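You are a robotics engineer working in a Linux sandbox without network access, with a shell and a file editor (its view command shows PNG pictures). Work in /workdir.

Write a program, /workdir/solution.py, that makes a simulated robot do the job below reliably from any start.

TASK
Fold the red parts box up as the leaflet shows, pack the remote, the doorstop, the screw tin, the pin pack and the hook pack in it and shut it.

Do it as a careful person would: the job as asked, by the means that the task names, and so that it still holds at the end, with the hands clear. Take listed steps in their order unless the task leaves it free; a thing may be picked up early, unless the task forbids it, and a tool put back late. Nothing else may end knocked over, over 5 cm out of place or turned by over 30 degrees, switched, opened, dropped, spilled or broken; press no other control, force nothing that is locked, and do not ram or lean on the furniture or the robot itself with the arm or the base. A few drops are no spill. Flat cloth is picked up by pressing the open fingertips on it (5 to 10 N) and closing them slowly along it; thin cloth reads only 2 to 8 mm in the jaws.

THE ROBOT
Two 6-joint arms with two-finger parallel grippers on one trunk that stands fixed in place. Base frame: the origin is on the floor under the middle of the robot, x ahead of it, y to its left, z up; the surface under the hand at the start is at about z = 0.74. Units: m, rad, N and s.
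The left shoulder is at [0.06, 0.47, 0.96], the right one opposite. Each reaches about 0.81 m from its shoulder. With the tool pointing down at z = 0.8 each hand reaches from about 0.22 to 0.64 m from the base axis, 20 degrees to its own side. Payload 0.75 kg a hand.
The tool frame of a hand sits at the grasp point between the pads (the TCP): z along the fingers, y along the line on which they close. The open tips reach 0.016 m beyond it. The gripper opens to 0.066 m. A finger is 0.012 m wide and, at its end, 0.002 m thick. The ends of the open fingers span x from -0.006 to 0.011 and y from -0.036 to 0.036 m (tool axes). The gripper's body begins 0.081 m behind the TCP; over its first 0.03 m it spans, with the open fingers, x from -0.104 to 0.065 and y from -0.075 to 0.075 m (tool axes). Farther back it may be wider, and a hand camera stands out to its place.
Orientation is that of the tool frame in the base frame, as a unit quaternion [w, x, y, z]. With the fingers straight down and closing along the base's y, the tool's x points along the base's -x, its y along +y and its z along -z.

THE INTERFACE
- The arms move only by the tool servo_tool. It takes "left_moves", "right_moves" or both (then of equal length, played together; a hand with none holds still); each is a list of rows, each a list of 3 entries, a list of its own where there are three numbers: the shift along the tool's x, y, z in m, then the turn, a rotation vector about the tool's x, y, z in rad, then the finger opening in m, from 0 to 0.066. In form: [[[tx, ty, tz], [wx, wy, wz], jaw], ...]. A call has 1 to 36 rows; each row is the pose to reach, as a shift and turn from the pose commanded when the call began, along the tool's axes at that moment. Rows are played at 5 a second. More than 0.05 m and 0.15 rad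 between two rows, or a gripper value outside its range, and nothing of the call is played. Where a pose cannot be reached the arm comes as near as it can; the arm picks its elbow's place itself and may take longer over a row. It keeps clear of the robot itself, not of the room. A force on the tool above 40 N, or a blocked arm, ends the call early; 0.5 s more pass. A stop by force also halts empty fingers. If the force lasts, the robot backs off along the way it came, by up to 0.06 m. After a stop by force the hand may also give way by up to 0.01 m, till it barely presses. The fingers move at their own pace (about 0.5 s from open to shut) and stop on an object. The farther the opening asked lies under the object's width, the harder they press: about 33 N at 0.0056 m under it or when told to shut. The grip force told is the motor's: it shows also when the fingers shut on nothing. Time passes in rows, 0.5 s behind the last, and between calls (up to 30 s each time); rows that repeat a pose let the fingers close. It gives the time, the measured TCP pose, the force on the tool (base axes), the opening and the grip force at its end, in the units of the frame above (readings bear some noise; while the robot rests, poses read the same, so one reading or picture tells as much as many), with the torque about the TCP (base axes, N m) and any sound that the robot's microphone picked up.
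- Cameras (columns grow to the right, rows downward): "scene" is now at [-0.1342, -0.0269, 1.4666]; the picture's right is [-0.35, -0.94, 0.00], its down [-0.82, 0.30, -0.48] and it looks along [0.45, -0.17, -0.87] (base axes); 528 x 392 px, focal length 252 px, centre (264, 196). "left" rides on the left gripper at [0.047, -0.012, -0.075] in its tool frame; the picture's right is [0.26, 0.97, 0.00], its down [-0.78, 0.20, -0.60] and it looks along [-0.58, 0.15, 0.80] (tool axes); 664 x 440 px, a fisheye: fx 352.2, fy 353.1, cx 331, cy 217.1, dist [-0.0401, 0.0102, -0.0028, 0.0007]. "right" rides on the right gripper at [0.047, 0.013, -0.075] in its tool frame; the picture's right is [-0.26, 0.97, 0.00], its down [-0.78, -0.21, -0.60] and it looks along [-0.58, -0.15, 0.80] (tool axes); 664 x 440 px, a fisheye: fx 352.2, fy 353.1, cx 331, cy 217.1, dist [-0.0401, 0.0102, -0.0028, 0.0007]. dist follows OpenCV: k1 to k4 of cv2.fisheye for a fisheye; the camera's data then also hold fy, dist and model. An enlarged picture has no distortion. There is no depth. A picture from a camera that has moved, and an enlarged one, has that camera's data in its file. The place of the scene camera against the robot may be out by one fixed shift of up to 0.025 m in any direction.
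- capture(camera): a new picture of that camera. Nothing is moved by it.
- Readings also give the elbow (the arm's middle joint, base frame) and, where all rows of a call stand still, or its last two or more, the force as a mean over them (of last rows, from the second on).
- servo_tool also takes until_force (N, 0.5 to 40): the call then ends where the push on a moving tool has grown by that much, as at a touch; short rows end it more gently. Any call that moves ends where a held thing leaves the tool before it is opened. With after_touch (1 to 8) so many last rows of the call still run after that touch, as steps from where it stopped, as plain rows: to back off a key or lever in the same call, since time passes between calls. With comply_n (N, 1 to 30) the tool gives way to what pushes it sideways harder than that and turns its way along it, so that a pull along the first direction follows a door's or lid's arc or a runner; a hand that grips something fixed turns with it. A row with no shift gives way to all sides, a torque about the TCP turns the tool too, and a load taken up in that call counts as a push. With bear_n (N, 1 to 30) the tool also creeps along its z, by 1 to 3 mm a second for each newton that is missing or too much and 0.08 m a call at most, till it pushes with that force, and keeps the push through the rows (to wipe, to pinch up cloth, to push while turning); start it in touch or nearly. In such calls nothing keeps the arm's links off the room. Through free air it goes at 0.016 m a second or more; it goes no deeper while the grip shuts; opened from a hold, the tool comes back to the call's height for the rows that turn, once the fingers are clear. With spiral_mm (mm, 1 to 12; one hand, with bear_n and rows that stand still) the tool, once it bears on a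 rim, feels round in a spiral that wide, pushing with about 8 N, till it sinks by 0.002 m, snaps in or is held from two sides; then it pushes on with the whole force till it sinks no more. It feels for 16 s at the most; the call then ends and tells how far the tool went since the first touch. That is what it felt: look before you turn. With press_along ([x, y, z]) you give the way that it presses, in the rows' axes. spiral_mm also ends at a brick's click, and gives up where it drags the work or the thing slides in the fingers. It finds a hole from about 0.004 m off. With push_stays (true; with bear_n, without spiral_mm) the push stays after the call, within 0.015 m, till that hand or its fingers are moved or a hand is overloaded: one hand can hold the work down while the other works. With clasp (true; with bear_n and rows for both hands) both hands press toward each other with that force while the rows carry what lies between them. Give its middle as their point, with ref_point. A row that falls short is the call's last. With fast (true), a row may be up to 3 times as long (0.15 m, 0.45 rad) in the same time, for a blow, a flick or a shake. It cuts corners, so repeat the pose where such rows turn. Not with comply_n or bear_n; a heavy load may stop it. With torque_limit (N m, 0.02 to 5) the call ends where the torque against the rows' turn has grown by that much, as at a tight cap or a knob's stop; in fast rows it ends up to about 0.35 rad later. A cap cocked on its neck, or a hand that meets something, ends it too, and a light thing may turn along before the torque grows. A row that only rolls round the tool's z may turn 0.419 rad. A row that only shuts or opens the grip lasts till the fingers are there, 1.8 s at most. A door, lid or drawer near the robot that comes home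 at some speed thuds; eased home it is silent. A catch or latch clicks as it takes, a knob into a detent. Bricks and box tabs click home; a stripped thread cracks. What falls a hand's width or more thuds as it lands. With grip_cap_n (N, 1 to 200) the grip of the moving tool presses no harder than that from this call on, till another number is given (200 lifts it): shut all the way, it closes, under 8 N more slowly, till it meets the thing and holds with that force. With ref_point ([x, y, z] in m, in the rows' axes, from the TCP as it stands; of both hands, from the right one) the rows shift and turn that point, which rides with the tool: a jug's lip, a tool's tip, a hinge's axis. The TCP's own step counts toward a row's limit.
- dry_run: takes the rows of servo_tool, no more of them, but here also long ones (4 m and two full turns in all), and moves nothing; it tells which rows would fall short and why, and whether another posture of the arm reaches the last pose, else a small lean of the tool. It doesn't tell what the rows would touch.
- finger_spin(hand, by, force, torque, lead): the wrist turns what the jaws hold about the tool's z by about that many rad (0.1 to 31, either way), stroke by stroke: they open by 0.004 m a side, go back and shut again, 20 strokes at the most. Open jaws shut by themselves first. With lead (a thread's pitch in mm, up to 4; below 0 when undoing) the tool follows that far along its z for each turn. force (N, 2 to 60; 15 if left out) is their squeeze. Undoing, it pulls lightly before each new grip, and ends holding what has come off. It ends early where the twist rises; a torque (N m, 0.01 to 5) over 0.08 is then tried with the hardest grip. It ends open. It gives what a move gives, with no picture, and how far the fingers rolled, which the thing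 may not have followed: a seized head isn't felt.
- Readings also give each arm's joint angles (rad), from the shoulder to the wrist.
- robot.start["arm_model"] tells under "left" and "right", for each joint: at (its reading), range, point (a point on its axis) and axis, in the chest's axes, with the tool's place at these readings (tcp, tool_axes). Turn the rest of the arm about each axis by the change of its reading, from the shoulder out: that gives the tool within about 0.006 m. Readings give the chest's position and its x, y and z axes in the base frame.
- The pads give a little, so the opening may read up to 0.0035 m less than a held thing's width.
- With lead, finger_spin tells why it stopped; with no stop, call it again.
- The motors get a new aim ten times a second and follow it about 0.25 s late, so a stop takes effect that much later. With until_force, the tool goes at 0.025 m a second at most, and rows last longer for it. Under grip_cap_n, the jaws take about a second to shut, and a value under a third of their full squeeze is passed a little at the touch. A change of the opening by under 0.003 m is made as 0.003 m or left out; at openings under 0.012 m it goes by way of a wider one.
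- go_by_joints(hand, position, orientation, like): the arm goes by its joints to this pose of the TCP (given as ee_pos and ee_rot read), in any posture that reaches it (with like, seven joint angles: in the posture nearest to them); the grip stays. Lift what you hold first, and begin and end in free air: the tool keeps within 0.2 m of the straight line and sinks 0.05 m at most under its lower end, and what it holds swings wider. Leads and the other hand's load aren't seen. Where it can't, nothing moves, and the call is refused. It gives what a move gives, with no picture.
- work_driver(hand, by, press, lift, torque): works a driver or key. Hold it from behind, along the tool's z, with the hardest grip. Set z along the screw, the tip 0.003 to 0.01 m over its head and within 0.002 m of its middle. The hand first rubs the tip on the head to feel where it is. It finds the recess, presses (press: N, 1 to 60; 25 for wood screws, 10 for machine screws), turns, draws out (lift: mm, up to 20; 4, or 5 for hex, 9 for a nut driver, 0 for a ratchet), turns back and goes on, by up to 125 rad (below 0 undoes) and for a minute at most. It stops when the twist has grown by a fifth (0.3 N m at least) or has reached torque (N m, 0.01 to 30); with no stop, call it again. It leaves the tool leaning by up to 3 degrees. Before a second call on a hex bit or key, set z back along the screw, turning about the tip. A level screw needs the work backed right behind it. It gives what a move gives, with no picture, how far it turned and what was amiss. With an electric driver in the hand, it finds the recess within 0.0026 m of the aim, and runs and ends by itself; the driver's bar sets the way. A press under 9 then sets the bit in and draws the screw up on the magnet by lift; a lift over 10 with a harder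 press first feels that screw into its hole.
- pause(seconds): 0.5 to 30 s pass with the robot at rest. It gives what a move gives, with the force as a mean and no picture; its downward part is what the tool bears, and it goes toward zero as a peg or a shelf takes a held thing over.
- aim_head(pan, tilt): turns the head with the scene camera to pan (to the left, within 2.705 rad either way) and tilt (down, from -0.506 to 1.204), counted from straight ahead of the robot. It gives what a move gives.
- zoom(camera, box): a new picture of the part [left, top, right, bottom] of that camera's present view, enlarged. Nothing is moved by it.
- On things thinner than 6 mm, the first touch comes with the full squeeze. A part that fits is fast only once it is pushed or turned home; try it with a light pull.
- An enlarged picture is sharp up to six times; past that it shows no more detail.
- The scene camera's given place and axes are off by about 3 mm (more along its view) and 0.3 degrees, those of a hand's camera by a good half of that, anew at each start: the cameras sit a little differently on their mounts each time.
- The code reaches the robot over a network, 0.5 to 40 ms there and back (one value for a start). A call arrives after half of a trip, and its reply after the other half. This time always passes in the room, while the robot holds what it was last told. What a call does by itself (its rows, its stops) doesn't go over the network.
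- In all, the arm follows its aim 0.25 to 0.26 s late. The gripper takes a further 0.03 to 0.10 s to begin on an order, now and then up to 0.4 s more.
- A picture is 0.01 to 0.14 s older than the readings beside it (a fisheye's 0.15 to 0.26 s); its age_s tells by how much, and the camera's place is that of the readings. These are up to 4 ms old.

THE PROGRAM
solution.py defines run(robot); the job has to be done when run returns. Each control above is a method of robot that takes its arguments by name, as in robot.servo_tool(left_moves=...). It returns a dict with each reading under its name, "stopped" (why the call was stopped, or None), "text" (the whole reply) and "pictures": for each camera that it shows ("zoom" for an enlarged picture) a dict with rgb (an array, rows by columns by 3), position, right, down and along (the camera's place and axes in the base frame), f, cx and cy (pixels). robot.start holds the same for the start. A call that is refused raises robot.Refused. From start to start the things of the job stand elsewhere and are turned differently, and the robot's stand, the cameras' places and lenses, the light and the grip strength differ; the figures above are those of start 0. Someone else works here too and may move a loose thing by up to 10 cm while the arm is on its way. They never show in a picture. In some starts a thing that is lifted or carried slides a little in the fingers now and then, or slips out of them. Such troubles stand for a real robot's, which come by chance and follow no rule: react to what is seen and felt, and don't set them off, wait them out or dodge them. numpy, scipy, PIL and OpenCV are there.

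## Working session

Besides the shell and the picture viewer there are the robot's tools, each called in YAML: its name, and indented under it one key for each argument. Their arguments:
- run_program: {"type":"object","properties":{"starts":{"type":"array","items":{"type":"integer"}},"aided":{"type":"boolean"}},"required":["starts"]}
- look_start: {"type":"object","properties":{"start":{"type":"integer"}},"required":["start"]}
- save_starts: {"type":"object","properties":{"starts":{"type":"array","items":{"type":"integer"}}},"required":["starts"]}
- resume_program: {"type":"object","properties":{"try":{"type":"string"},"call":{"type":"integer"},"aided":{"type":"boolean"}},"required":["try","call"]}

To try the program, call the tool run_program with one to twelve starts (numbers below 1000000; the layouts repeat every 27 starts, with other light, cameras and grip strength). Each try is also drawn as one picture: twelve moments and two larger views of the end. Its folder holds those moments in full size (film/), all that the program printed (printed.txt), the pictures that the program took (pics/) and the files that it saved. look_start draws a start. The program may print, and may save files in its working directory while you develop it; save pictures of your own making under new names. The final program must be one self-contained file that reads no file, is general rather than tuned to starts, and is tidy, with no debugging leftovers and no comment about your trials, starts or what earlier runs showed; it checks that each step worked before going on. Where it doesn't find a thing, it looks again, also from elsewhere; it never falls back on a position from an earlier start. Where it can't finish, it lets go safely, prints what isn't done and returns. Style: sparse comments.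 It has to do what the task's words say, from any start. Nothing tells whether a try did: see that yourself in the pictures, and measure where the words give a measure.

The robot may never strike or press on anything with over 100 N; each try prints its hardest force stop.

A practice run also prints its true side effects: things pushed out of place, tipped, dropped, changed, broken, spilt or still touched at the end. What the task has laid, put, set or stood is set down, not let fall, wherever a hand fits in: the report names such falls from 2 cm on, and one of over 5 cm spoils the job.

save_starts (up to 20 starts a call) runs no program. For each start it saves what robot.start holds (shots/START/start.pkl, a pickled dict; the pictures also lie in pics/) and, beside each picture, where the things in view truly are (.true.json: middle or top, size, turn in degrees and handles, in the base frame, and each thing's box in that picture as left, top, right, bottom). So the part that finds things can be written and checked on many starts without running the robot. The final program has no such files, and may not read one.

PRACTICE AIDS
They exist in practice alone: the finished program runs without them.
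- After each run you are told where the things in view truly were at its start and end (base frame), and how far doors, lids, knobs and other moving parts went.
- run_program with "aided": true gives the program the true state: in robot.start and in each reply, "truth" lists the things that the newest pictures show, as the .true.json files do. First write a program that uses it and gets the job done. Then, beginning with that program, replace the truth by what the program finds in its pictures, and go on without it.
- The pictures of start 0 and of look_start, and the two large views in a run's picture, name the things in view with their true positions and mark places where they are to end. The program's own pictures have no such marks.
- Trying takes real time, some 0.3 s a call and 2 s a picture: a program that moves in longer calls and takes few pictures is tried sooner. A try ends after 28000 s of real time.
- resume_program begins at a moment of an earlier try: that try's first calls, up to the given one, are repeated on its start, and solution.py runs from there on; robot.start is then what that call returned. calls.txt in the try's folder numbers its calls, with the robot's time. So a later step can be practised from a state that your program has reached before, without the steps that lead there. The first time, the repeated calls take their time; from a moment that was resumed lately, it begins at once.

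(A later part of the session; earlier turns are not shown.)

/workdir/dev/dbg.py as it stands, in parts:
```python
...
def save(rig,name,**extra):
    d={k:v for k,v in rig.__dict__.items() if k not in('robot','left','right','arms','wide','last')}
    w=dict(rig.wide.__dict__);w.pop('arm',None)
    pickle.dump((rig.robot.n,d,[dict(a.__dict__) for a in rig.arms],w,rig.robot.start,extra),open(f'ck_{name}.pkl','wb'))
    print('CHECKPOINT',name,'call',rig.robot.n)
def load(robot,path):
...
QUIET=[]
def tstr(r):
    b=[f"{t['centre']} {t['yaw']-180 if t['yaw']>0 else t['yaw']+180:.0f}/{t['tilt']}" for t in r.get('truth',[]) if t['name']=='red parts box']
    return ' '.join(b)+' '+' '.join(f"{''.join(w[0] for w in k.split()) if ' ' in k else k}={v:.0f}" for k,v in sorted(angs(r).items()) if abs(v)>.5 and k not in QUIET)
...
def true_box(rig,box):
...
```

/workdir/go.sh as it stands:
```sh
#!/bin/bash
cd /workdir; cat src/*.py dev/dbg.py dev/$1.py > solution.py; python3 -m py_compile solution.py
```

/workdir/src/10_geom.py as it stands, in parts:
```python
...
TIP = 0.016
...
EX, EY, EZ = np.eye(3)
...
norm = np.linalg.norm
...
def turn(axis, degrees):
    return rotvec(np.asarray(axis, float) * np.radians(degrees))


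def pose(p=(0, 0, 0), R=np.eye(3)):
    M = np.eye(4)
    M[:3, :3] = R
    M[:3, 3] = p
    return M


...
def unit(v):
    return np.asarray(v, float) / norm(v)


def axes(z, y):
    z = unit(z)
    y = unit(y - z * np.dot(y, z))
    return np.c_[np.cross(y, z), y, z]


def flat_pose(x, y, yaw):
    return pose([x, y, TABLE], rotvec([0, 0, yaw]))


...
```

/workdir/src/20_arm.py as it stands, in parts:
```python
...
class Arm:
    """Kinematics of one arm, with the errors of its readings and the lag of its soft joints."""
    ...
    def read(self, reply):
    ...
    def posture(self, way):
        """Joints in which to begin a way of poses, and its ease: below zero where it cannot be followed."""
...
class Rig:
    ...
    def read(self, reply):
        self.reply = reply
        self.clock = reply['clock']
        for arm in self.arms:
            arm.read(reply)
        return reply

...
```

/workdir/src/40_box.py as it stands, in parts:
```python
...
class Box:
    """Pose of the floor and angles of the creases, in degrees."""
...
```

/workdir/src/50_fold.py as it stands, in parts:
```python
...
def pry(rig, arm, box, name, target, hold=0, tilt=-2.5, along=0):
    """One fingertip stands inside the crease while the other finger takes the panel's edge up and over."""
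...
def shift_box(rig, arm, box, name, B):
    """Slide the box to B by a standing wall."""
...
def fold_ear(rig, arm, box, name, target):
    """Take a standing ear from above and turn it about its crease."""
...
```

```bash
cd /workdir; cat dev/e14.py; echo ------; cat dev/e15.py; echo -----; cat dev/e13.py; echo; cut -c1-220 runs/036_start4/printed.txt | head -50; cut -c1-220 runs/037_start4/printed.txt | head -40; tail -3 runs/035_start4/calls.txt | cut -c1-200
```

```text
def run(robot):
    rig,e=load(robot,'/workdir/runs/035_start4/ck_ears.pkl');L,R=rig.arms;box=Box(e['B']);arm=R
    true_box(rig,box);fold_ear(rig,arm,box,'near back ear',150)
    true_box(rig,box);print(tstr(rig.last));save(rig,'ears',B=box.B)
    name='top'
    for k in range(4):
        b=box.bend(name)
        pry(rig,arm,box,name,170 if b>45 else 125,4*(b>45))
        true_box(rig,box);print(tstr(rig.last))
        if b>45: break
    save(rig,'rim',B=box.B)
------
def run(robot):
    rig,e=load(robot,'/workdir/runs/037_start4/ck_front.pkl');L,R=rig.arms;box=Box(e['B']);arm=R
    QUIET.extend(['near back ear','far back ear'])
    true_box(rig,box);print(tstr(rig.last))
    for k,(t,hold) in enumerate(((90,1),(90,8),(95,30))):
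        box.angle['front']+=0
        pry(rig,arm,box,'front',t,hold)
        true_box(rig,box);print(tstr(rig.last))
        save(rig,f'front{k}',B=box.B)
    rig.robot.pause(seconds=20);true_box(rig,box);print(tstr(rig.last))
-----
def run(robot):
    rig,e=load(robot,'/workdir/runs/030_start4/ck_shift.pkl');L,R=rig.arms;box=Box(e['B']);arm=R
    name='far';rest=0
    first=True
    V=[(pull,cap,tilt,want) for _ in range(1) for want in (27,22) for tilt in(-1.5,-2,-2.5,-3) for pull,cap in ((0,9),(2,9))]
    for pull,cap,tilt0,want in V:
        inset=WIDE-.0055-WALL;press=[21]
        places = [(box.crease(name), flip) for flip in (1, -1)]
        (C, flip), q = easiest(arm, [((C, flip), [stand(C, inset, 0, WIDE, HOVER, flip), stand(C, inset, -5, WIDE, 0, flip),
                                                  stand(C, inset, 40, 0.04, 0, flip)]) for C, flip in places])
        def pressing(lean, gap, under=0., force=None,pull=pull):
            M = stand(C, inset, lean, gap, 0, flip)
            return M, gap - GAP - under, pushing(M, apply(C, [0, -inset, 0]), -(force or press[0]) * EZ-pull*C[:3,1])
        if first: rig.travel(arm, stand(C, inset, 0, WIDE, HOVER, flip), q)
        first=False
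        rig.move(arm, [(stand(C, inset, -1, WIDE, 0.008, flip), OPEN)], step=0.02, grip_cap_n=200)
        tilt=tilt0;x0=box.B[0,3]
        try:
            rig.move(arm, [stand(C, inset, tilt, WIDE, 0.003, flip), pressing(tilt, WIDE,pull=0,force=18)], step=0.008)
            gap = gap_for(name, rest, inset, tilt)
            rig.move(arm, [pressing(tilt,gap,.008)] * 5, grip_cap_n=cap)
            s=f'pinch w={arm.width*1e3:.1f} {arm.squeeze:4.1f} Fz={arm.force[2]:4.1f} tq={arm.torque@C[:3,0]:5.2f}'
            more = np.clip(arm.width + GAP - gap, 0.001 - inset, 0.006)
            C, inset = C @ pose([0, more, 0]), inset + more;gap+=more
            press[0]+=np.clip(want-arm.force[2],0,15)
            rig.move(arm, [pressing(tilt,gap,.008)] * 2)
            s+=f' | w={arm.width*1e3:.1f} {arm.squeeze:4.1f} Fz={arm.force[2]:4.1f} tq={arm.torque@C[:3,0]:5.2f}'
            way = rolling_way(name, rest, inset, tilt)
            rig.move(arm,[pressing(lean,gap,.008) for a,lean,gap in way[1:5]],twist=.14)
            s+=f' | roll w={arm.width*1e3:.1f} {arm.squeeze:4.1f} Fz={arm.force[2]:4.1f} far={angs(rig.reply)["far"]:4.1f}/{way[4][0]}'
            a,lean,gap=way[4]
            rig.move(arm,[pressing(lean,gap,.008,15,0),pressing(2,gap,.008,10,0),(stand(C,inset,2,gap,.004,flip),gap-GAP-.008),(stand(C,inset,0,WIDE,.03,flip),OPEN)])
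        except Stopped: withdraw(rig,arm);s='stopped';first=True
        true_box(rig,box)
        print(pull,f'{cap:2d}',f'{tilt0:.1f}',want,s,f'dx={(box.B[0,3]-x0)*1e3:.1f}')

   grip 0.0022 [ 2.6 -0.4  2.5] [0.376, -0.274, 0.742] -4/0 nbe=-1 near=92 fbe=85 nfe=85 far=78
[0.357, -0.252, 0.742] 9/0 nbe=79 near=78 fbe=85 nfe=85 far=78 ffe=86
CHECKPOINT ears call 178
touch                  anchor [-1.1 -6.   1. ] rot [-0.2  0.4 -0.2] Fz 27.5 w 0.0661 0.8 | [0.357, -0.252, 0.742] 9/0 ffe=86 nfe=85 far=78 near=78 fbe=85 nbe=79
pinch -2.5 0 0.0602    anchor [-1.2 -5.6  1.3] rot [ 0.2  0.2 -0.2] Fz 15.2 w 0.0619 12.0 | [0.357, -0.252, 0.742] 9/0 top=1 ffe=86 nfe=85 far=78 near=78 fbe=85 nbe=79
want 46/36/0.0581      anchor [-2.3 -5.   1.4] rot [-0.7 -0.1  0.1] Fz 25.1 w 0.0532 6.5 | [0.357, -0.257, 0.742] 9/0 inner=28 top=12 ffe=86 nfe=85 far=78 near=78 fbe=85 nbe=78
pinch -1.0 18 0.0585   anchor [-2.2 -6.4  1. ] rot [-0.1  0.4 -0.7] Fz 16.9 w 0.0543 12.5 | [0.357, -0.259, 0.742] 9/0 inner=8 ffe=86 nfe=85 far=78 near=78 fbe=85 nbe=78
want 62/36/0.0534      anchor [-1.8 -6.8  1.4] rot [-0.5  0.5 -0.6] Fz 27.1 w 0.0524 10.7 | [0.357, -0.259, 0.742] 9/0 inner=38 top=9 ffe=86 nfe=85 far=78 near=78 fbe=85 nbe=78
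pinch -1.0 26 0.0548   anchor [-1.8 -6.5  1. ] rot [ 0.1  0.2 -0.1] Fz 15.4 w 0.0524 12.3 | [0.358, -0.259, 0.742] 9/0 inner=14 ffe=86 nfe=85 far=78 near=78 fbe=85 nbe=78
want 72/36/0.0486      anchor [-1.3 -7.2  1.1] rot [-0.2  0.  -0.1] Fz 32.3 w 0.0501 11.6 | [0.358, -0.259, 0.742] 9/0 inner=50 top=5 ffe=86 nfe=85 far=78 near=78 fbe=85 nbe=78
pinch -1.0 33 0.0515   anchor [-1.1 -6.6  1.2] rot [-0.   0.2 -0. ] Fz 14.9 w 0.0487 12.7 | [0.358, -0.26, 0.742] 10/0 inner=22 ffe=86 nfe=85 far=78 near=78 fbe=85 nbe=78
want 79/36/0.0442      anchor [-1.2 -6.2  1.4] rot [-0.7 -0.2  0.2] Fz 32.5 w 0.044 11.9 | [0.358, -0.262, 0.742] 10/0 inner=57 top=2 ffe=86 nfe=85 far=78 near=78 fbe=85 nbe=78
STOP 197 servo_tool stopped in row 19 (right hand): the force on the tool passed its limit at 40 N (the readings are from after the stop); the commanded pose is now the measured one
left                   anchor [  3.1 -53.6 106.3] rot [ 0.7 -0.4 -0.3] Fz -7.4 w 0.0658 0.0 | [0.359, -0.268, 0.742] 10/0 ffe=86 inner=32 front=-1 nfe=85 top=1 far=78 near=78 fbe=85 nbe=78
[0.359, -0.268, 0.742] 10/0 ffe=86 inner=32 front=-1 nfe=85 top=1 far=78 near=78 fbe=85 nbe=78
touch                  anchor [ -0.4 -12.6   1.7] rot [-0.4 -0.  -0.3] Fz 29.7 w 0.0661 1.1 | [0.359, -0.268, 0.742] 10/0 inner=32 top=1 ffe=86 nfe=85 far=78 near=78 fbe=85 nbe=78
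pinch -1.0 32 0.0575   anchor [ -0.1 -12.5   1.9] rot [-0.7  0.3 -0.2] Fz 21.2 w 0.0479 6.0 | [0.359, -0.268, 0.742] 10/0 inner=44 top=4 ffe=86 nfe=85 far=78 near=78 fbe=85 nbe=78
want 125/40/0.0143     anchor [  0.3 -12.6   2.1] rot [-0.5  0.2 -0.2] Fz 30.2 w 0.0118 0.3 | [0.359, -0.268, 0.742] 10/0 inner=131 top=8 ffe=86 nfe=85 far=78 near=78 fbe=85 nbe=78
left                   anchor [  0.9 -10.2 120.9] rot [-0.1  0.  -0.1] Fz -5.6 w 0.0526 0.1 | [0.359, -0.269, 0.742] 10/0 inner=66 top=1 ffe=86 nfe=85 far=78 near=78 fbe=85 nbe=78
[0.359, -0.269, 0.742] 10/0 inner=66 top=1 ffe=86 nfe=85 far=78 near=78 fbe=85 nbe=78
touch                  anchor [ -1.2 -36.6   1.3] rot [-0.4  0.2 -0.2] Fz 27.1 w 0.0658 0.1 | [0.359, -0.269, 0.742] 10/0 top=1 inner=66 ffe=86 nfe=85 far=78 near=78 fbe=85 nbe=78
want 165/40/0.0130     anchor [ -0.6 -35.2   1.8] rot [-0.2  0.2 -0.3] Fz 24.7 w 0.0118 1.8 | [0.359, -0.268, 0.742] 10/0 inner=155 top=12 ffe=86 nfe=85 far=78 near=78 fbe=85 nbe=78
left                   anchor [  0.8 -33.8 121.8] rot [-0.2 -0.  -0.1] Fz -6.9 w 0.0638 0.2 | [0.359, -0.269, 0.742] 10/0 inner=90 top=2 ffe=86 nfe=85 far=78 near=78 fbe=85 nbe=78
[0.359, -0.269, 0.742] 10/0 inner=90 top=2 ffe=86 nfe=85 far=78 near=78 fbe=85 nbe=78
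CHECKPOINT rim call 218
CHECKPOINT rim call 226
touch                  anchor [-0.4 -7.3  1.7] rot [-0.2  0.2  0. ] Fz 25.7 w 0.0652 0.0 | [0.394, -0.24, 0.742] 0/0 far=78 ffe=86 inner=90 near=78 nfe=85 top=1
pinch -2.5 0 0.0648    anchor [-0.4 -6.6  1.5] rot [-0.1  0.1  0. ] Fz 26.3 w 0.0641 11.2 | [0.394, -0.24, 0.742] 0/0 far=78 ffe=86 inner=90 near=78 nfe=85 top=1
want 42/36/0.0613      anchor [-2.1 -6.   2.3] rot [-0.6 -0.   0.4] Fz 15.9 w 0.058 8.0 | [0.394, -0.245, 0.741] 1/0 far=78 ffe=86 front=37 inner=97 near=77 nfe=85 top=3
pinch -1.0 16 0.0599   anchor [-2.3 -7.5  1.6] rot [-0.5  0.4 -0.9] Fz 18.0 w 0.0563 12.2 | [0.394, -0.246, 0.742] 1/0 far=78 ffe=86 front=13 inner=90 near=77 nfe=85 top=2
want 56/36/0.0562      anchor [-1.6 -8.1  2.2] rot [-0.4  0.7 -0.4] Fz 18.6 w 0.0552 12.1 | [0.394, -0.246, 0.741] 1/0 far=78 ffe=86 front=50 inner=90 near=77 nfe=85 top=2
pinch -1.0 23 0.0565   anchor [ 1.  -7.7  1.4] rot [-0.8  0.5 -0.1] Fz 18.5 w 0.0454 6.0 | [0.394, -0.246, 0.742] 1/0 far=78 ffe=86 front=35 inner=91 near=77 nfe=85 top=1
want 64/36/0.0520      anchor [ 1.3 -9.3  2.1] rot [-0.7  0.  -0.2] Fz 17.8 w 0.0473 7.3 | [0.394, -0.247, 0.742] 1/0 far=78 ffe=86 front=66 inner=90 near=77 nfe=85 top=1
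pinch -1.0 28 0.0538   anchor [ 3.  -9.5  1.7] rot [-1.   0.3 -0.6] Fz 20.8 w 0.04 5.2 | [0.394, -0.247, 0.742] 1/0 far=78 ffe=86 front=43 inner=90 near=77 nfe=85 top=1
want 75/22/0.0350      anchor [  2.4 -10.7   1.5] rot [-0.5  0.1  0.1] Fz 11.5 w 0.0325 0.2 | [0.393, -0.248, 0.741] 1/0 far=78 ffe=86 front=75 inner=90 near=77 nfe=85 top=1
left                   anchor [  0.5  -5.6 121. ] rot [-0.4  0.3 -0.2] Fz -6.8 w 0.0484 0.0 | [0.393, -0.249, 0.742] 1/0 far=78 ffe=86 front=36 inner=90 near=77 nfe=85 top=1
[0.393, -0.249, 0.742] 1/0 far=78 ffe=86 front=36 inner=90 near=77 nfe=85 top=1
CHECKPOINT front call 246
167 288.7 s servo_tool
168 290.3 s servo_tool
169 290.3 s zoom
```

```bash
cd /workdir; cat > dev/e17.py <<'E'
def run(robot):
    rig,e=load(robot,'/workdir/runs/035_start4/ck_far.pkl');L,R=rig.arms;box=Box(e['B']);arm=R
    true_box(rig,box);print(tstr(rig.last))
    for name in('near','far'):
        pry(rig,arm,box,name,152,4)
        true_box(rig,box);print(tstr(rig.last))
    shift_box(rig,arm,box,'near',flat_pose(.39,-.26,0));true_box(rig,box)
    save(rig,'walls',B=box.B)
    for name in('near front ear','far front ear','far back ear','near back ear'):
        fold_ear(rig,arm,box,name,150)
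        true_box(rig,box);print(tstr(rig.last))
    save(rig,'ears',B=box.B)
    QUIET.extend(['near back ear','far back ear'])
    for k in range(4):
        if box.angle['inner']>55: break
        pry(rig,arm,box,'inner',125,0)
        true_box(rig,box);print(tstr(rig.last))
    save(rig,'inner',B=box.B)
    for k in range(4):
        b=box.angle['front']
        pry(rig,arm,box,'front',88 if b>33 else 75,5*(b>33))
        true_box(rig,box);print(tstr(rig.last))
        if b>33: break
    save(rig,'front',B=box.B)
E
./go.sh e17
```

```text
(no output)
```

resume_program:
  try: "035_start4"
  call: 124
  aided: true

```text
start 4: the program ran to its end; ended at 464 s after 130 calls; force stops 1, the hardest at 40 N; side effects: none; picture: runs/040_start4/film.png
truly, at the start (base frame, m): red parts box middle [0.404, -0.175, 0.741], turned 174.0 degrees; remote middle [0.368, 0.081, 0.749], turned 91.0 degrees; red parts box inside top [0.404, -0.177, 0.743], turned 174.0 degrees; doorstop middle [0.33, 0.168, 0.751], turned -145.0 degrees; screw tin middle [0.478, 0.163, 0.75], turned -118.0 degrees; pin pack middle [0.584, 0.048, 0.75], turned 72.0 degrees; hook pack middle [0.697, 0.181, 0.75], turned 92.0 degrees; red parts box right side middle [0.277, -0.162, 0.741], turned to 0.0 degrees (shut 90.0, open 0.0); red parts box right front ear middle [0.289, -0.045, 0.741], turned to -0.0 degrees (shut 90.0, open 0.0); red parts box front wall middle [0.416, -0.057, 0.741], turned to -0.0 degrees (shut 90.0, open 0.0); red parts box right back ear middle [0.265, -0.279, 0.741], turned to 0.0 degrees (shut 90.0, open 0.0); red parts box back wall middle [0.393, -0.293, 0.741], turned to -0.0 degrees (shut 90.0, open 0.0); red parts box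 wall top middle [0.419, -0.027, 0.741], turned to -0.0 degrees (shut 90.0, open 0.0); red parts box inner wall middle [0.422, 0.002, 0.741], turned to -0.0 degrees (shut 90.0, open 0.0); red parts box left side middle [0.532, -0.188, 0.741], turned to 0.0 degrees (shut 90.0, open 0.0); red parts box left front ear middle [0.544, -0.071, 0.741], turned to -0.0 degrees (shut 90.0, open 0.0)
truly, at the end (base frame, m): red parts box middle [0.361, -0.318, 0.742], turned 175.0 degrees; remote middle [0.368, 0.081, 0.749], turned 91.0 degrees; red parts box inside top [0.361, -0.32, 0.743], turned 175.0 degrees; doorstop middle [0.33, 0.168, 0.751], turned -145.0 degrees; screw tin middle [0.478, 0.163, 0.75], turned -118.0 degrees; pin pack middle [0.584, 0.048, 0.75], turned 72.0 degrees; hook pack middle [0.697, 0.181, 0.75], turned 92.0 degrees; red parts box inner wall middle [0.376, -0.143, 0.75], turned to 20.8 degrees (shut 90.0, open 0.0); red parts box left front ear middle [0.445, -0.234, 0.771], turned to 84.8 degrees (shut 90.0, open 0.0); red parts box wall top middle [0.374, -0.17, 0.742], turned to -1.3 degrees (shut 90.0, open 0.0); red parts box front wall middle [0.371, -0.2, 0.742], turned to 0.1 degrees (shut 90.0, open 0.0); red parts box right front ear middle [0.294, -0.218, 0.771], turned to 78.5 degrees (shut 90.0, open 0.0); red parts box left side middle [0.466, -0.327, 0.768], turned to 82.9 degrees (shut 90.0, open 0.0); red parts box right side middle [0.257, -0.309, 0.768], turned to 83.4 degrees (shut 90.0, open 0.0); red parts box left back ear middle [0.429, -0.417, 0.771], turned to 80.9 degrees (shut 90.0, open 0.0); red parts box right back ear middle [0.277, -0.404, 0.771], turned to 80.0 degrees (shut 90.0, open 0.0)
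truly, parts that move: red parts box right side turns from 90 (shut) to 0 (open) degrees: 0 at the start, 0 to 148.5 on the way, 83.4 at the end; red parts box right front ear turns from 90 (shut) to 0 (open) degrees: -0 at the start, -28.4 to 138.5 on the way, 78.5 at the end; red parts box front wall turns from 90 (shut) to 0 (open) degrees: -0 at the start, -1.8 to 0.9 on the way, 0.1 at the end; red parts box right back ear turns from 90 (shut) to 0 (open) degrees: 0 at the start, -28.7 to 140.5 on the way, 80 at the end; red parts box back wall turns from 90 (shut) to 0 (open) degrees: -0 at the start, -0.7 to 1.1 on the way, -0.2 at the end; red parts box wall top turns from 90 (shut) to 0 (open) degrees: -0 at the start, -4.6 to 10.7 on the way, -1.3 at the end; red parts box inner wall turns from 90 (shut) to 0 (open) degrees: -0 at the start, -0 to 133.3 on the way, 20.8 at the end; red parts box left side turns from 90 (shut) to 0 (open) degrees: 0 at the start, 0 to 143.3 on the way, 82.9 at the end
inner=27 near=83 nfe=78
left                   anchor [ -1.7   0.7 115.6] rot [-0.6  0.5  0.5] Fz -6.4 w 0.0647 0.1 | [0.368, -0.282, 0.742] -7/0 far=83 ffe=85 inner=24 near=83 nfe=78 top=-2
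[0.368, -0.282, 0.742] -7/0 far=83 ffe=85 inner=24 near=83 nfe=78 top=-2
touch                  anchor [0.  0.7 3. ] rot [ 0.8 -0.3  0.1] Fz 29.0 w 0.0641 0.1 | [0.368, -0.282, 0.743] -7/0 far=83 ffe=85 front=-2 inner=5 near=83 nfe=78 top=-4
pinch -2.5 0 0.0649    anchor [-0.7 10.7  2.1] rot [ 1.5 -0.5 -0.1] Fz 22.3 w 0.051 4.1 | [0.367, -0.284, 0.742] -7/0 far=83 ffe=85 front=-1 inner=4 near=83 nfe=78 top=-3
want 40/36/0.0604      anchor [-2.2  0.7  1.8] rot [-0.7 -0.2  0.2] Fz 20.5 w 0.0518 0.0 | [0.366, -0.292, 0.742] -6/0 far=83 ffe=85 inner=24 near=83 nfe=78
left                   anchor [ -0.9   1.  118.6] rot [0.  0.1 0.2] Fz -5.8 w 0.0655 0.0 | [0.367, -0.292, 0.742] -6/0 far=83 ffe=85 inner=22 near=83 nfe=78 top=-2
[0.367, -0.292, 0.742] -6/0 far=83 ffe=85 inner=22 near=83 nfe=78 top=-2
touch                  anchor [-0.  -0.9  3.2] rot [ 0.8 -0.3  0.3] Fz 26.0 w 0.0655 0.0 | [0.367, -0.292, 0.742] -6/0 far=83 ffe=85 front=-1 inner=4 near=83 nfe=78 top=-3
pinch -2.5 -0 0.0649   anchor [-1.3 10.9  2.4] rot [ 1.3 -0.3 -0. ] Fz 22.4 w 0.0476 2.4 | [0.365, -0.298, 0.742] -6/0 far=83 ffe=85 front=-1 inner=4 near=83 nfe=78 top=-3
want 40/36/0.0604      anchor [-2.9 -0.5  1.6] rot [-0.9 -0.   0.5] Fz 22.5 w 0.051 0.0 | [0.363, -0.305, 0.742] -6/0 far=83 ffe=85 inner=22 near=83 nfe=78
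left                   anchor [ -0.3   0.2 119.2] rot [-0.1  0.  -0.1] Fz -5.5 w 0.065 0.2 | [0.363, -0.305, 0.742] -6/0 far=83 ffe=85 inner=21 near=83 nfe=78 top=-2
[0.363, -0.305, 0.742] -6/0 far=83 ffe=85 inner=21 near=83 nfe=78 top=-2
touch                  anchor [0.2 0.6 2.9] rot [ 1.  -0.4  0.3] Fz 24.7 w 0.065 0.1 | [0.363, -0.305, 0.742] -6/0 far=83 ffe=85 front=-1 inner=4 near=83 nfe=78 top=-3
pinch -2.5 0 0.0649    anchor [-1.  12.1  2.3] rot [ 1.3 -0.4  0.1] Fz 21.7 w 0.0468 4.0 | [0.361, -0.311, 0.742] -6/0 far=83 ffe=85 front=-1 inner=4 near=83 nfe=78 top=-3
want 40/36/0.0604      anchor [-2.3 -0.4  1.7] rot [-1.  -0.1  0.2] Fz 25.5 w 0.0512 0.0 | [0.361, -0.318, 0.742] -5/0 far=83 ffe=85 inner=21 near=83 nfe=78
left                   anchor [ -0.    0.1 118.9] rot [-0.  -0.   0.2] Fz -7.1 w 0.0658 0.0 | [0.361, -0.318, 0.742] -5/0 far=83 ffe=85 inner=21 near=83 nfe=78 top=-1
[0.361, -0.318, 0.742] -5/0 far=83 ffe=85 inner=21 near=83 nfe=78 top=-1
CHECKPOINT front call 254
```

```bash
cd /workdir; cut -c1-200 runs/040_start4/printed.txt | head -52; grep -n "" runs/040_start4/trace.txt | sed -n '14,50p' | cut -c1-220
```

```text
[0.378, -0.27, 0.742] 0/0 far=78 fbe=-1 ffe=-1 near=77 nfe=-1
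touch                  anchor [ -1.8 -47.1   0.9] rot [0.1 0.3 0. ] Fz 21.1 w 0.0636 0.1 | [0.378, -0.27, 0.741] 0/0 far=78 fbe=-1 near=77 nbe=-1 nfe=-1
want 152/32/0.0237     anchor [ -1. -48.   2.] rot [-0.5  0.1  0.8] Fz 17.6 w 0.0258 7.5 | [0.378, -0.27, 0.741] 0/0 far=78 fbe=-1 near=148 nbe=-29 nfe=-28
STOP 134 servo_tool stopped in row 2 (right hand): the force on the tool passed its limit at 40 N (the readings are from after the stop); the commanded pose is now the measured one
left                   anchor [  1.5 -98.8 109.4] rot [-1.1 -0.4 -0.1] Fz -6.6 w 0.0655 0.1 | [0.401, -0.267, 0.742] -1/0 far=77 fbe=-1 ffe=-1 near=87 nbe=-11 nfe=-11
[0.401, -0.267, 0.742] -1/0 far=77 fbe=-1 ffe=-1 near=87 nbe=-11 nfe=-11
touch                  anchor [ -0.3 -47.3   1.3] rot [-0.  -0.1 -0. ] Fz 23.4 w 0.0658 0.8 | [0.401, -0.267, 0.741] -1/0 far=77 fbe=-1 ffe=-1 near=87 nfe=-11
want 152/32/0.0238     anchor [ -0.2 -46.7   2.4] rot [ 0.2  0.3 -0.5] Fz 15.8 w 0.0252 5.6 | [0.398, -0.267, 0.741] -2/0 far=143 fbe=-16 ffe=-16 near=87 nfe=-11
left                   anchor [ -1.1 -47.8 120.9] rot [-0.1 -0.2 -0.2] Fz -6.1 w 0.0655 0.1 | [0.396, -0.267, 0.742] -1/0 far=84 fbe=-2 ffe=-2 near=86 nfe=-11
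[0.396, -0.267, 0.742] -1/0 far=84 fbe=-2 ffe=-2 near=86 nfe=-11
CHECKPOINT walls call 153
   grip 0.0022 [1.1 0.6 4.8] [0.396, -0.258, 0.742] 0/0 back=-1 far=84 ffe=-2 near=90 nbe=-11 nfe=-12
[0.375, -0.279, 0.742] -11/0 far=84 ffe=-2 front=1 near=84 nbe=-11 nfe=79
   grip 0.0022 [ 0.6 -0.5  3.8] [0.375, -0.279, 0.742] -11/0 far=92 fbe=-2 ffe=-2 front=1 near=84 nfe=79
[0.374, -0.283, 0.742] -10/0 far=83 fbe=-2 ffe=85 front=1 near=84 nfe=79
   grip 0.0022 [2.2 1.5 2.7] [0.374, -0.281, 0.742] -11/0 far=92 fbe=-3 ffe=85 near=84 nbe=-11
[0.389, -0.272, 0.742] -18/0 far=83 fbe=82 ffe=85 near=84 nbe=-11
   grip 0.0022 [0.3 0.8 0.6] [0.387, -0.271, 0.743] -18/1 back=1 far=83 fbe=81 near=91 nbe=-12 nfe=79
[0.378, -0.252, 0.742] -9/0 far=83 fbe=81 ffe=85 near=83 nbe=80 nfe=79
CHECKPOINT ears call 185
touch                  anchor [ -0.5 -13.7   0.9] rot [-0.4  0.1 -0.4] Fz 29.3 w 0.0661 0.1 | [0.378, -0.252, 0.742] -9/0 far=83 ffe=85 near=83 nfe=79
pinch -2.5 -0 0.0602   anchor [ -0.7 -13.6   1.2] rot [ 0.2 -0.1 -0.4] Fz 17.5 w 0.0627 12.5 | [0.378, -0.252, 0.742] -9/0 far=83 ffe=85 near=83 nfe=79 top=1
want 49/36/0.0569      anchor [ -2.7 -14.    1.9] rot [-0.5  0.1 -0.4] Fz 17.8 w 0.0524 7.8 | [0.376, -0.258, 0.742] -8/0 far=83 ffe=85 inner=30 near=83 nfe=79 top=11
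pinch -1.0 20 0.0589   anchor [  2.4 -16.7   1.2] rot [-0.2 -0.  -0.3] Fz 19.3 w 0.0543 12.5 | [0.375, -0.26, 0.742] -8/0 far=83 ffe=85 inner=10 near=83 nfe=79
want 68/36/0.0503      anchor [  0.6 -17.5   3. ] rot [-0.3  0.  -0.5] Fz 15.3 w 0.0473 12.0 | [0.373, -0.265, 0.742] -8/0 far=83 ffe=85 inner=40 near=83 nfe=78 top=6
pinch -1.0 30 0.0542   anchor [  0.7 -19.2   1.1] rot [-1.   0.4 -1. ] Fz 21.9 w 0.0476 12.6 | [0.372, -0.267, 0.742] -8/0 far=83 ffe=85 inner=16 near=83 nfe=78 top=-1
want 80/36/0.0432      anchor [  1.  -20.    1.8] rot [-0.7  0.4 -1. ] Fz 17.7 w 0.0465 10.3 | [0.372, -0.267, 0.742] -8/0 far=83 ffe=85 inner=48 near=83 nfe=78 top=5
pinch -1.0 30 0.0542   anchor [  1.6 -20.2   0.9] rot [-1.   0.3 -1.4] Fz 21.9 w 0.0465 8.9 | [0.372, -0.268, 0.742] -8/0 far=83 ffe=85 inner=20 near=83 nfe=78 top=-1
want 125/40/0.0093     anchor [  1.7 -22.5   1.6] rot [ 1.2  0.1 -1.2] Fz 38.0 w 0.0451 11.7 | [0.373, -0.27, 0.742] -8/0 far=83 ffe=85 inner=60 near=83 nfe=78 top=2
left                   anchor [ -0.5 -15.3 117.7] rot [-0.7  0.2 -0.3] Fz -6.3 w 0.0476 0.0 | [0.373, -0.267, 0.742] -8/0 far=83 ffe=85 inner=30 near=83 nfe=78
[0.373, -0.267, 0.742] -8/0 far=83 ffe=85 inner=30 near=83 nfe=78
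touch                  anchor [ -0.6 -20.2   1.5] rot [-0.3  0.1 -0.1] Fz 26.4 w 0.0661 0.1 | [0.373, -0.267, 0.742] -8/0 far=83 ffe=85 inner=30 near=83 nfe=78
pinch -1.0 30 0.0578   anchor [ -0.6 -20.2   1.5] rot [-0.7  0.3 -0.2] Fz 20.1 w 0.0496 5.0 | [0.373, -0.267, 0.742] -8/0 far=83 ffe=85 inner=43 near=83 nfe=78 top=4
want 125/40/0.0123     anchor [ -0.3 -19.5   2. ] rot [-0.3 -0.2 -0.3] Fz 24.7 w 0.0112 1.6 | [0.373, -0.268, 0.741] -8/0 far=83 ffe=85 inner=133 near=83 nfe=78 top=6
left                   anchor [  0.4 -17.3 121.1] rot [-0.1  0.1 -0.2] Fz -5.8 w 0.0512 0.0 | [0.373, -0.269, 0.742] -8/0 far=83 ffe=85 inner=67 near=83 nfe=78 top=1
[0.373, -0.269, 0.742] -8/0 far=83 ffe=85 inner=67 near=83 nfe=78 top=1
CHECKPOINT inner call 213
touch                  anchor [-0.  -0.7  3.1] rot [ 0.8 -0.1  0.3] Fz 26.6 w 0.0658 0.7 | [0.373, -0.268, 0.743] -8/0 far=83 ffe=85 front=-2 inner=6 near=83 nfe=78 top=-5
pinch -2.5 -0 0.0645   anchor [-1.8 13.   2.1] rot [ 1.5 -0.1 -0. ] Fz 24.5 w 0.0459 4.0 | [0.37, -0.274, 0.742] -8/0 far=83 ffe=85 front=-1 inner=4 near=83 nfe=78 top=-4
want 40/36/0.0592      anchor [-3.6  2.   1.7] rot [-0.5 -0.1  0.7] Fz 19.1 w 0.0501 0.0 | [0.369, -0.28, 0.742] -7/0 far=83 ffe=85 inner=27 near=83 nfe=78
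left                   anchor [ -1.7   0.7 115.6] rot [-0.6  0.5  0.5] Fz -6.4 w 0.0647 0.1 | [0.368, -0.282, 0.742] -7/0 far=83 ffe=85 inner=24 near=83 nfe=78 top=-2
[0.368, -0.282, 0.742] -7/0 far=83 ffe=85 inner=24 near=83 nfe=78 top=-2
touch                  anchor [0.  0.7 3. ] rot [ 0.8 -0.3  0.1] Fz 29.0 w 0.0641 0.1 | [0.368, -0.282, 0.743] -7/0 far=83 ffe=85 front=-2 inner=5 near=83 nfe=78 top=-4
pinch -2.5 0 0.0649    anchor [-0.7 10.7  2.1] rot [ 1.5 -0.5 -0.1] Fz 22.3 w 0.051 4.1 | [0.367, -0.284, 0.742] -7/0 far=83 ffe=85 front=-1 inner=4 near=83 nfe=78 top=-3
want 40/36/0.0604      anchor [-2.2  0.7  1.8] rot [-0.7 -0.2  0.2] Fz 20.5 w 0.0518 0.0 | [0.366, -0.292, 0.742] -6/0 far=83 ffe=85 inner=24 near=83 nfe=78
left                   anchor [ -0.9   1.  118.6] rot [0.  0.1 0.2] Fz -5.8 w 0.0655 0.0 | [0.367, -0.292, 0.742] -6/0 far=83 ffe=85 inner=22 near=83 nfe=78 top=-2
[0.367, -0.292, 0.742] -6/0 far=83 ffe=85 inner=22 near=83 nfe=78 top=-2
touch                  anchor [-0.  -0.9  3.2] rot [ 0.8 -0.3  0.3] Fz 26.0 w 0.0655 0.0 | [0.367, -0.292, 0.742] -6/0 far=83 ffe=85 front=-1 inner=4 near=83 nfe=78 top=-3
pinch -2.5 -0 0.0649   anchor [-1.3 10.9  2.4] rot [ 1.3 -0.3 -0. ] Fz 22.4 w 0.0476 2.4 | [0.365, -0.298, 0.742] -6/0 far=83 ffe=85 front=-1 inner=4 near=83 nfe=78 top=-3
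want 40/36/0.0604      anchor [-2.9 -0.5  1.6] rot [-0.9 -0.   0.5] Fz 22.5 w 0.051 0.0 | [0.363, -0.305, 0.742] -6/0 far=83 ffe=85 inner=22 near=83 nfe=78
left                   anchor [ -0.3   0.2 119.2] rot [-0.1  0.  -0.1] Fz -5.5 w 0.065 0.2 | [0.363, -0.305, 0.742] -6/0 far=83 ffe=85 inner=21 near=83 nfe=78 top=-2
[0.363, -0.305, 0.742] -6/0 far=83 ffe=85 inner=21 near=83 nfe=78 top=-2
14:141 t=223 servo r n=4 p=[ 491. -265.  758.] z=[ 0.    0.01 -1.  ] w=0.0658 0.8 F=[-1.1, -2.0, 23.4] | [0.401, -0.267, 0.741] -1/0 far=77 fbe=-1 ffe=-1 near=87 nfe=-11
15:142 t=227 servo r n=17 p=[ 455. -263.  764.] z=[ 0.52  0.   -0.85] w=0.0258 6.8 F=[-0.1, -3.8, 15.0] | [0.398, -0.267, 0.741] -2/0 far=142 fbe=-12 ffe=-12 near=87 nfe=-11
16:144 t=234 servo r n=12 p=[ 485. -263.  761.] z=[ 0.1  0.  -1. ] w=0.0658 0.7 F=[-8.7, -5.9, 21.9] | [0.396, -0.267, 0.741] -1/0 far=84 fbe=-2 ffe=-2 near=86 nfe=-11
17:145 t=237 servo r n=8 p=[ 489. -263.  878.] z=[ 0.02  0.01 -1.  ] w=0.0655 0.1 F=[-0.5, 0.3, -6.1] | [0.396, -0.267, 0.742] -1/0 far=84 fbe=-2 ffe=-2 near=86 nfe=-11
18:147 t=238 go_by r n=0 p=[ 291. -258.  905.] z=[ 0.08  0.02 -1.  ] w=0.0655 0.1 F=[7.2, 6.0, -0.6] | [0.396, -0.267, 0.742] -1/0 far=84 ffe=-2 near=86 nbe=-11 nfe=-11
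19:148 t=241 servo r n=9 p=[ 291. -260.  785.] z=[ 0.08  0.01 -1.  ] w=0.0305 0.0 F=[1.5, 2.2, 4.7] | [0.396, -0.267, 0.742] -1/0 far=84 ffe=-2 near=86 nbe=-11 nfe=-11
20:149 t=243 servo r n=5 p=[ 290. -261.  784.] z=[ 0.08  0.01 -1.  ] w=0.0022 15.9 F=[0.2, 0.4, 8.5] | [0.396, -0.268, 0.741] -1/0 far=84 ffe=-2 near=87 nbe=-11 nfe=-11
21:150 t=244 servo r n=3 p=[ 289. -254.  785.] z=[ 0.08  0.02 -1.  ] w=0.0022 15.3 F=[-3.9, -4.0, 4.1] | [0.395, -0.258, 0.743] 0/1 far=84 ffe=-2 near=86 nbe=-11 nfe=-11
22:151 t=245 servo r n=3 p=[ 289. -253.  785.] z=[ 0.08  0.02 -1.  ] w=0.0302 0.0 F=[-3.9, -3.0, 3.9] | [0.395, -0.258, 0.742] 0/0 far=84 ffe=-2 near=86 nbe=-11 nfe=-11
23:152 t=247 servo r n=5 p=[ 285. -254.  876.] z=[ 0.08  0.02 -1.  ] w=0.0302 0.0 F=[0.0, -0.4, -6.5] | [0.395, -0.258, 0.742] 0/0 far=84 ffe=-2 near=86 nbe=-11 nfe=-11
24:154 t=248 go_by r n=0 p=[ 286. -125.  907.] z=[-0.02  0.02 -1.  ] w=0.0302 0.0 F=[-6.0, -8.3, -1.1] | [0.395, -0.258, 0.742] 0/0 far=84 ffe=-2 near=86 nbe=-11 nfe=-11
25:155 t=251 servo r n=9 p=[ 286. -127.  787.] z=[-0.03  0.02 -1.  ] w=0.0498 0.1 F=[1.3, 2.2, 4.1] | [0.395, -0.258, 0.742] 0/0 far=84 ffe=-2 near=86 nbe=-11 nfe=-11
26:156 t=254 servo r n=5 p=[ 287. -127.  786.] z=[-0.02  0.02 -1.  ] w=0.0022 15.4 F=[1.1, 0.6, 4.8] | [0.396, -0.258, 0.742] 0/0 back=-1 far=84 ffe=-2 near=90 nbe=-11 nfe=-12
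27:157 t=262 servo r n=36 p=[ 305. -204.  789.] z=[ 0.13  0.02 -0.99] w=0.0022 16.1 F=[3.3, 3.1, -3.9] | [0.374, -0.279, 0.742] -11/0 far=84 ffe=-2 front=1 near=85 nbe=-11 nfe=138
28:158 t=267 servo r n=23 p=[ 325. -169.  791.] z=[ 0.12  0.02 -0.99] w=0.0022 15.2 F=[-5.0, -7.2, 3.4] | [0.375, -0.279, 0.742] -11/0 far=84 ffe=-2 front=1 near=84 nbe=-11 nfe=79
29:159 t=268 servo r n=3 p=[ 327. -167.  792.] z=[ 0.13  0.02 -0.99] w=0.0252 0.0 F=[-5.7, -5.8, 2.0] | [0.375, -0.279, 0.742] -11/0 far=84 ffe=-2 front=1 near=84 nbe=-11 nfe=79
30:160 t=269 servo r n=5 p=[ 320. -168.  876.] z=[ 0.13  0.02 -0.99] w=0.0252 0.0 F=[0.5, 0.5, -6.2] | [0.375, -0.279, 0.742] -11/0 far=84 ffe=-2 front=1 near=84 nbe=-11 nfe=79
31:162 t=271 go_by r n=0 p=[ 498. -176.  909.] z=[ 0.06  0.01 -1.  ] w=0.0252 0.0 F=[-12.3, -9.4, -1.7] | [0.375, -0.279, 0.742] -11/0 far=84 fbe=-2 ffe=-2 front=1 near=84 nfe=79
32:163 t=274 servo r n=9 p=[ 498. -177.  789.] z=[ 0.06  0.01 -1.  ] w=0.0501 0.1 F=[2.3, 0.7, 3.6] | [0.375, -0.279, 0.742] -11/0 far=84 fbe=-2 ffe=-2 front=1 near=84 nfe=79
33:164 t=277 servo r n=5 p=[ 497. -177.  787.] z=[ 0.06  0.01 -1.  ] w=0.0022 15.3 F=[0.6, -0.5, 3.8] | [0.375, -0.279, 0.742] -11/0 far=92 fbe=-2 ffe=-2 front=1 near=84 nfe=79
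34:165 t=285 servo r n=36 p=[ 474. -238.  789.] z=[-0.11  0.03 -0.99] w=0.0022 15.0 F=[-10.1, -4.3, 3.7] | [0.375, -0.282, 0.741] -11/0 far=83 fbe=-2 ffe=148 front=1 near=84 nfe=79
35:166 t=290 servo r n=22 p=[ 462. -208.  790.] z=[-0.11  0.04 -0.99] w=0.0022 15.8 F=[-11.3, -7.2, 3.7] | [0.374, -0.283, 0.742] -10/0 far=83 fbe=-2 ffe=90 front=1 near=84 nfe=79
36:167 t=291 servo r n=3 p=[ 463. -206.  791.] z=[-0.1   0.04 -0.99] w=0.0252 0.0 F=[-4.0, -1.9, 2.4] | [0.374, -0.283, 0.742] -10/0 far=83 fbe=-2 ffe=85 front=1 near=84 nfe=79
37:168 t=292 servo r n=5 p=[ 470. -207.  874.] z=[-0.1   0.04 -0.99] w=0.0252 0.1 F=[0.3, 1.3, -7.6] | [0.374, -0.283, 0.742] -10/0 far=83 fbe=-2 ffe=85 front=1 near=84 nfe=79
38:170 t=294 go_by r n=0 p=[ 452. -422.  908.] z=[ 0.06 -0.   -1.  ] w=0.0252 0.1 F=[10.8, 1.2, -1.1] | [0.374, -0.283, 0.742] -10/0 far=83 fbe=-2 ffe=85 near=84 nbe=-11
39:171 t=297 servo r n=9 p=[ 451. -422.  788.] z=[ 0.06  0.   -1.  ] w=0.0501 0.1 F=[1.3, 0.1, 4.1] | [0.374, -0.283, 0.742] -10/0 far=83 fbe=-2 ffe=85 near=84 nbe=-11
40:172 t=300 servo r n=5 p=[ 450. -423.  787.] z=[ 0.06 -0.   -1.  ] w=0.0022 14.9 F=[2.2, 1.5, 2.7] | [0.374, -0.281, 0.742] -11/0 far=92 fbe=-3 ffe=85 near=84 nbe=-11
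41:173 t=308 servo r n=36 p=[ 451. -354.  789.] z=[-0.1   0.04 -0.99] w=0.0022 15.7 F=[-3.4, -1.9, 0.8] | [0.389, -0.272, 0.742] -18/0 far=84 fbe=142 ffe=85 near=84 nbe=-11
42:174 t=313 servo r n=22 p=[ 429. -381.  790.] z=[-0.1   0.03 -0.99] w=0.0022 14.7 F=[9.5, 2.4, -5.1] | [0.389, -0.272, 0.741] -18/0 far=83 fbe=84 ffe=85 near=84 nbe=-11
43:175 t=314 servo r n=3 p=[ 429. -382.  791.] z=[-0.09  0.03 -1.  ] w=0.0252 0.1 F=[11.4, 1.8, -5.3] | [0.389, -0.272, 0.742] -18/0 far=83 fbe=82 ffe=85 near=84 nbe=-11
44:176 t=315 servo r n=5 p=[ 437. -383.  876.] z=[-0.1   0.04 -0.99] w=0.0252 0.0 F=[-0.1, 0.2, -6.3] | [0.389, -0.272, 0.742] -18/0 far=83 fbe=82 ffe=85 near=84 nbe=-11
45:178 t=318 go_by r n=0 p=[ 245. -357.  909.] z=[-0.    0.03 -1.  ] w=0.0252 0.1 F=[6.5, 3.3, 1.2] | [0.389, -0.272, 0.742] -18/0 far=83 fbe=82 near=84 nbe=-11 nfe=79
46:179 t=320 servo r n=9 p=[ 245. -358.  789.] z=[-0.01  0.02 -1.  ] w=0.0501 0.0 F=[2.4, 0.3, 4.1] | [0.389, -0.272, 0.742] -18/0 far=83 fbe=82 near=84 nbe=-11 nfe=79
47:180 t=324 servo r n=5 p=[ 244. -358.  787.] z=[-0.01  0.02 -1.  ] w=0.0022 15.7 F=[0.3, 0.8, 0.6] | [0.387, -0.271, 0.743] -18/1 back=1 far=83 fbe=81 near=91 nbe=-12 nfe=79
48:181 t=331 servo r n=36 p=[ 288. -293.  790.] z=[ 0.12 -0.03 -0.99] w=0.0025 16.0 F=[-5.1, -5.1, 2.4] | [0.378, -0.252, 0.742] -9/0 far=83 fbe=81 near=86 nbe=140 nfe=79
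49:182 t=336 servo r n=23 p=[ 295. -333.  793.] z=[ 0.13 -0.02 -0.99] w=0.0022 14.9 F=[6.1, 4.6, -4.5] | [0.378, -0.252, 0.742] -9/0 far=83 fbe=81 near=83 nbe=81 nfe=79
50:183 t=338 servo r n=3 p=[ 296. -333.  793.] z=[ 0.13 -0.02 -0.99] w=0.0252 0.0 F=[4.4, 3.2, -7.3] | [0.378, -0.252, 0.742] -9/0 far=83 fbe=81 near=83 nbe=80 nfe=79
```

```bash
cd /workdir; sed -n '1,13p' runs/040_start4/trace.txt | cut -c1-220; cat runs/022_start4/printed.txt | head -8 | cut -c1-250; python3 - <<'E'
import pickle,numpy as np
exec(open('/workdir/src/10_geom.py').read());exec(open('/workdir/src/20_arm.py').read())
d=pickle.load(open('/workdir/shots/4/start.pkl','rb'))
L=Arm('left',d);print(L.points,L.axes,L.limits,L.home,L.at,sep='\n')
def tilted(p,t,spin):
    r=unit((p-L.points[0])*[1,1,0]);R=axes(-EZ,r)
    return turn(np.cross(r,EZ),t)@R@turn(EZ,spin)
for p in ([.47,-.08,.743],[.31,-.08,.743],[.32,-.2,.79],[.32,-.17,.79],[.7,.18,.75],[.6,-.07,.75]):
    p=np.array(p)
    print(p,round(norm((p-L.points[0])[:2]),3),[(t,round(L.posture([pose(p-tilted(p,t,0)@[0,0,TIP],tilted(p,t,0))])[1],2)) for t in range(0,61,10)])
E
```

```text
126 t=198 go_by r n=0 p=[ 291. -269.  879.] z=[ 0.02  0.02 -1.  ] w=0.0644 0.1 F=[6.9, 5.1, -2.8] | [0.378, -0.27, 0.742] 0/0 far=78 fbe=-1 near=77 nbe=-1 nfe=-1
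127 t=200 servo r n=7 p=[ 290. -272.  767.] z=[ 0.03  0.02 -1.  ] w=0.0644 0.0 F=[2.4, 1.4, 3.7] | [0.378, -0.27, 0.742] 0/0 far=78 fbe=-1 near=77 nbe=-1 nfe=-1
128 t=201 servo r n=1 p=[ 290. -271.  764.] z=[ 0.03  0.02 -1.  ] w=0.0644 0.0 F=[-4.2, -5.3, 3.6] | [0.378, -0.27, 0.742] 0/0 far=78 fbe=-1 near=77 nbe=-1 nfe=-1
129 t=202 servo r n=1 p=[ 292. -268.  767.] z=[ 0.05  0.02 -1.  ] w=0.0644 0.0 F=[-0.8, -1.4, -7.1] | [0.378, -0.27, 0.742] 0/0 far=78 fbe=-1 near=77 nbe=-1 nfe=-1
130 t=203 servo r n=1 p=[ 292. -268.  768.] z=[ 0.04  0.02 -1.  ] w=0.0644 0.1 F=[4.2, 4.8, -7.4] | [0.378, -0.27, 0.742] 0/0 far=78 fbe=-1 near=77 nbe=-1 nfe=-1
131 t=204 servo r n=4 p=[ 290. -271.  758.] z=[ 0.04  0.01 -1.  ] w=0.0636 0.1 F=[-1.1, -1.1, 21.1] | [0.378, -0.27, 0.741] 0/0 far=78 fbe=-1 near=77 nbe=-1 nfe=-1
132 t=208 servo r n=17 p=[ 320. -271.  764.] z=[-0.51  0.01 -0.86] w=0.0269 9.6 F=[-1.2, 0.6, 21.2] | [0.377, -0.27, 0.741] 0/0 far=78 fbe=-1 near=145 nbe=-17 nfe=-17
134 t=213 servo r n=12 p=[ 320. -271.  764.] z=[-0.5   0.01 -0.86] w=0.0294 2.3 F=[-4.1, -1.9, 3.8] | [0.38, -0.269, 0.741] 0/0 far=78 fbe=-1 near=140 nbe=-14 nfe=-14
135 t=214 servo r n=3 p=[ 319. -267.  772.] z=[-0.5   0.02 -0.87] w=0.0647 0.0 F=[3.1, 3.2, -0.4] | [0.392, -0.266, 0.741] 0/0 far=77 fbe=-1 near=93 nbe=-11 nfe=-11
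136 t=216 servo r n=6 p=[ 353. -268.  880.] z=[-0.49  0.02 -0.87] w=0.0655 0.1 F=[-0.6, 0.7, -6.6] | [0.401, -0.267, 0.742] -1/0 far=77 fbe=-1 ffe=-1 near=87 nbe=-11 nfe=-11
138 t=219 go_by r n=0 p=[ 489. -264.  879.] z=[ 0.02  0.01 -1.  ] w=0.0655 0.1 F=[-9.9, -5.2, 1.6] | [0.401, -0.267, 0.742] -1/0 far=77 fbe=-1 ffe=-1 near=87 nfe=-11
139 t=221 servo r n=7 p=[ 487. -264.  767.] z=[ 0.01  0.02 -1.  ] w=0.0655 0.1 F=[1.6, 1.2, 4.1] | [0.401, -0.267, 0.742] -1/0 far=77 fbe=-1 ffe=-1 near=87 nfe=-11
140 t=222 servo r n=1 p=[ 490. -265.  766.] z=[ 0.    0.01 -1.  ] w=0.0655 0.1 F=[-8.8, -3.1, 2.5] | [0.401, -0.267, 0.742] -1/0 far=77 fbe=-1 ffe=-1 near=87 nfe=-11
   TRUTH box [0.404, -0.175, 0.741] yaw 174.0 tilt 0
B [ 0.4011 -0.1757] -5.9593340638870895 9 [0.1 0.3 0.3 0.3 0.4 0.3] [  0.  -3.  -1.  -9.  28. -39.  -0.   0.  -1.   1.  -2. -10.  -0.  -0.  -1.   0.   8.   0.  -6.  -9.   6. -10.]
scene shift [ 0.0038  0.0102 -0.0072] [-0.0217  0.3022 -0.4429]
[[-0.9 -1.7  2.1]
 [-1.2 -1.8  2.7]
 [-1.1 -2.1  2. ]
 [-1.3 -1.8  2.1]
 [-1.2 -1.9  2.1]
[[0.06   0.47   0.9119]
 [0.06   0.47   0.96  ]
 [0.1195 0.3667 1.2417]
 [0.2191 0.1939 1.2571]
 [0.2688 0.1075 1.2649]
 [0.2682 0.1089 1.1602]]
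[[ 0.00000000e+00  0.00000000e+00 -1.00000000e+00]
 [ 8.66490083e-01  4.99194287e-01  0.00000000e+00]
 [ 8.66490083e-01  4.99194287e-01  0.00000000e+00]
 [-4.97691353e-01  8.63884990e-01 -7.74986535e-02]
 [ 8.66421548e-01  4.99312418e-01  9.00022384e-04]
 [ 6.49997182e-03 -1.28999441e-02  9.99895665e-01]]
[[-3.05433  3.05433]
 [-1.81514  1.22173]
 [ 0.03491  3.10669]
 [-3.05433  3.05433]
 [-1.8326   2.19911]
 [-3.05433  3.05433]]
[[-0.99998024  0.00268663 -0.00568293  0.2676    ]
 [ 0.00261309  0.99991328  0.01290766  0.1101    ]
 [ 0.00571711  0.01289255 -0.99990054  1.0652    ]
 [ 0.          0.          0.          1.        ]]
[ 1.04807e+00  2.04550e-01  1.28875e+00 -8.70000e-04  1.66278e+00
  1.04458e+00]
[ 0.47  -0.08   0.743] 0.686 [(0, np.float64(-0.26)), (10, np.float64(-0.28)), (20, np.float64(-0.2)), (30, np.float64(0.09)), (40, np.float64(0.18)), (50, np.float64(0.21)), (60, np.float64(0.19))]
[ 0.31  -0.08   0.743] 0.604 [(0, np.float64(-0.14)), (10, np.float64(0.2)), (20, np.float64(0.32)), (30, np.float64(0.39)), (40, np.float64(0.42)), (50, np.float64(0.41)), (60, np.float64(-0.42))]
[ 0.32 -0.2   0.79] 0.719 [(0, np.float64(-0.23)), (10, np.float64(-0.2)), (20, np.float64(-0.15)), (30, np.float64(-0.25)), (40, np.float64(0.13)), (50, np.float64(0.2)), (60, np.float64(0.21))]
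[ 0.32 -0.17  0.79] 0.691 [(0, np.float64(-0.21)), (10, np.float64(-0.17)), (20, np.float64(-0.2)), (30, np.float64(0.15)), (40, np.float64(0.26)), (50, np.float64(0.3)), (60, np.float64(0.29))]
[0.7  0.18 0.75] 0.703 [(0, np.float64(-0.63)), (10, np.float64(-0.63)), (20, np.float64(-0.6)), (30, np.float64(-0.54)), (40, np.float64(-0.22)), (50, np.float64(-0.12)), (60, np.float64(-0.13))]
[ 0.6  -0.07  0.75] 0.764 [(0, np.float64(-0.24)), (10, np.float64(-0.64)), (20, np.float64(-0.64)), (30, np.float64(-0.64)), (40, np.float64(-0.49)), (50, np.float64(-0.19)), (60, np.float64(-0.15))]
```

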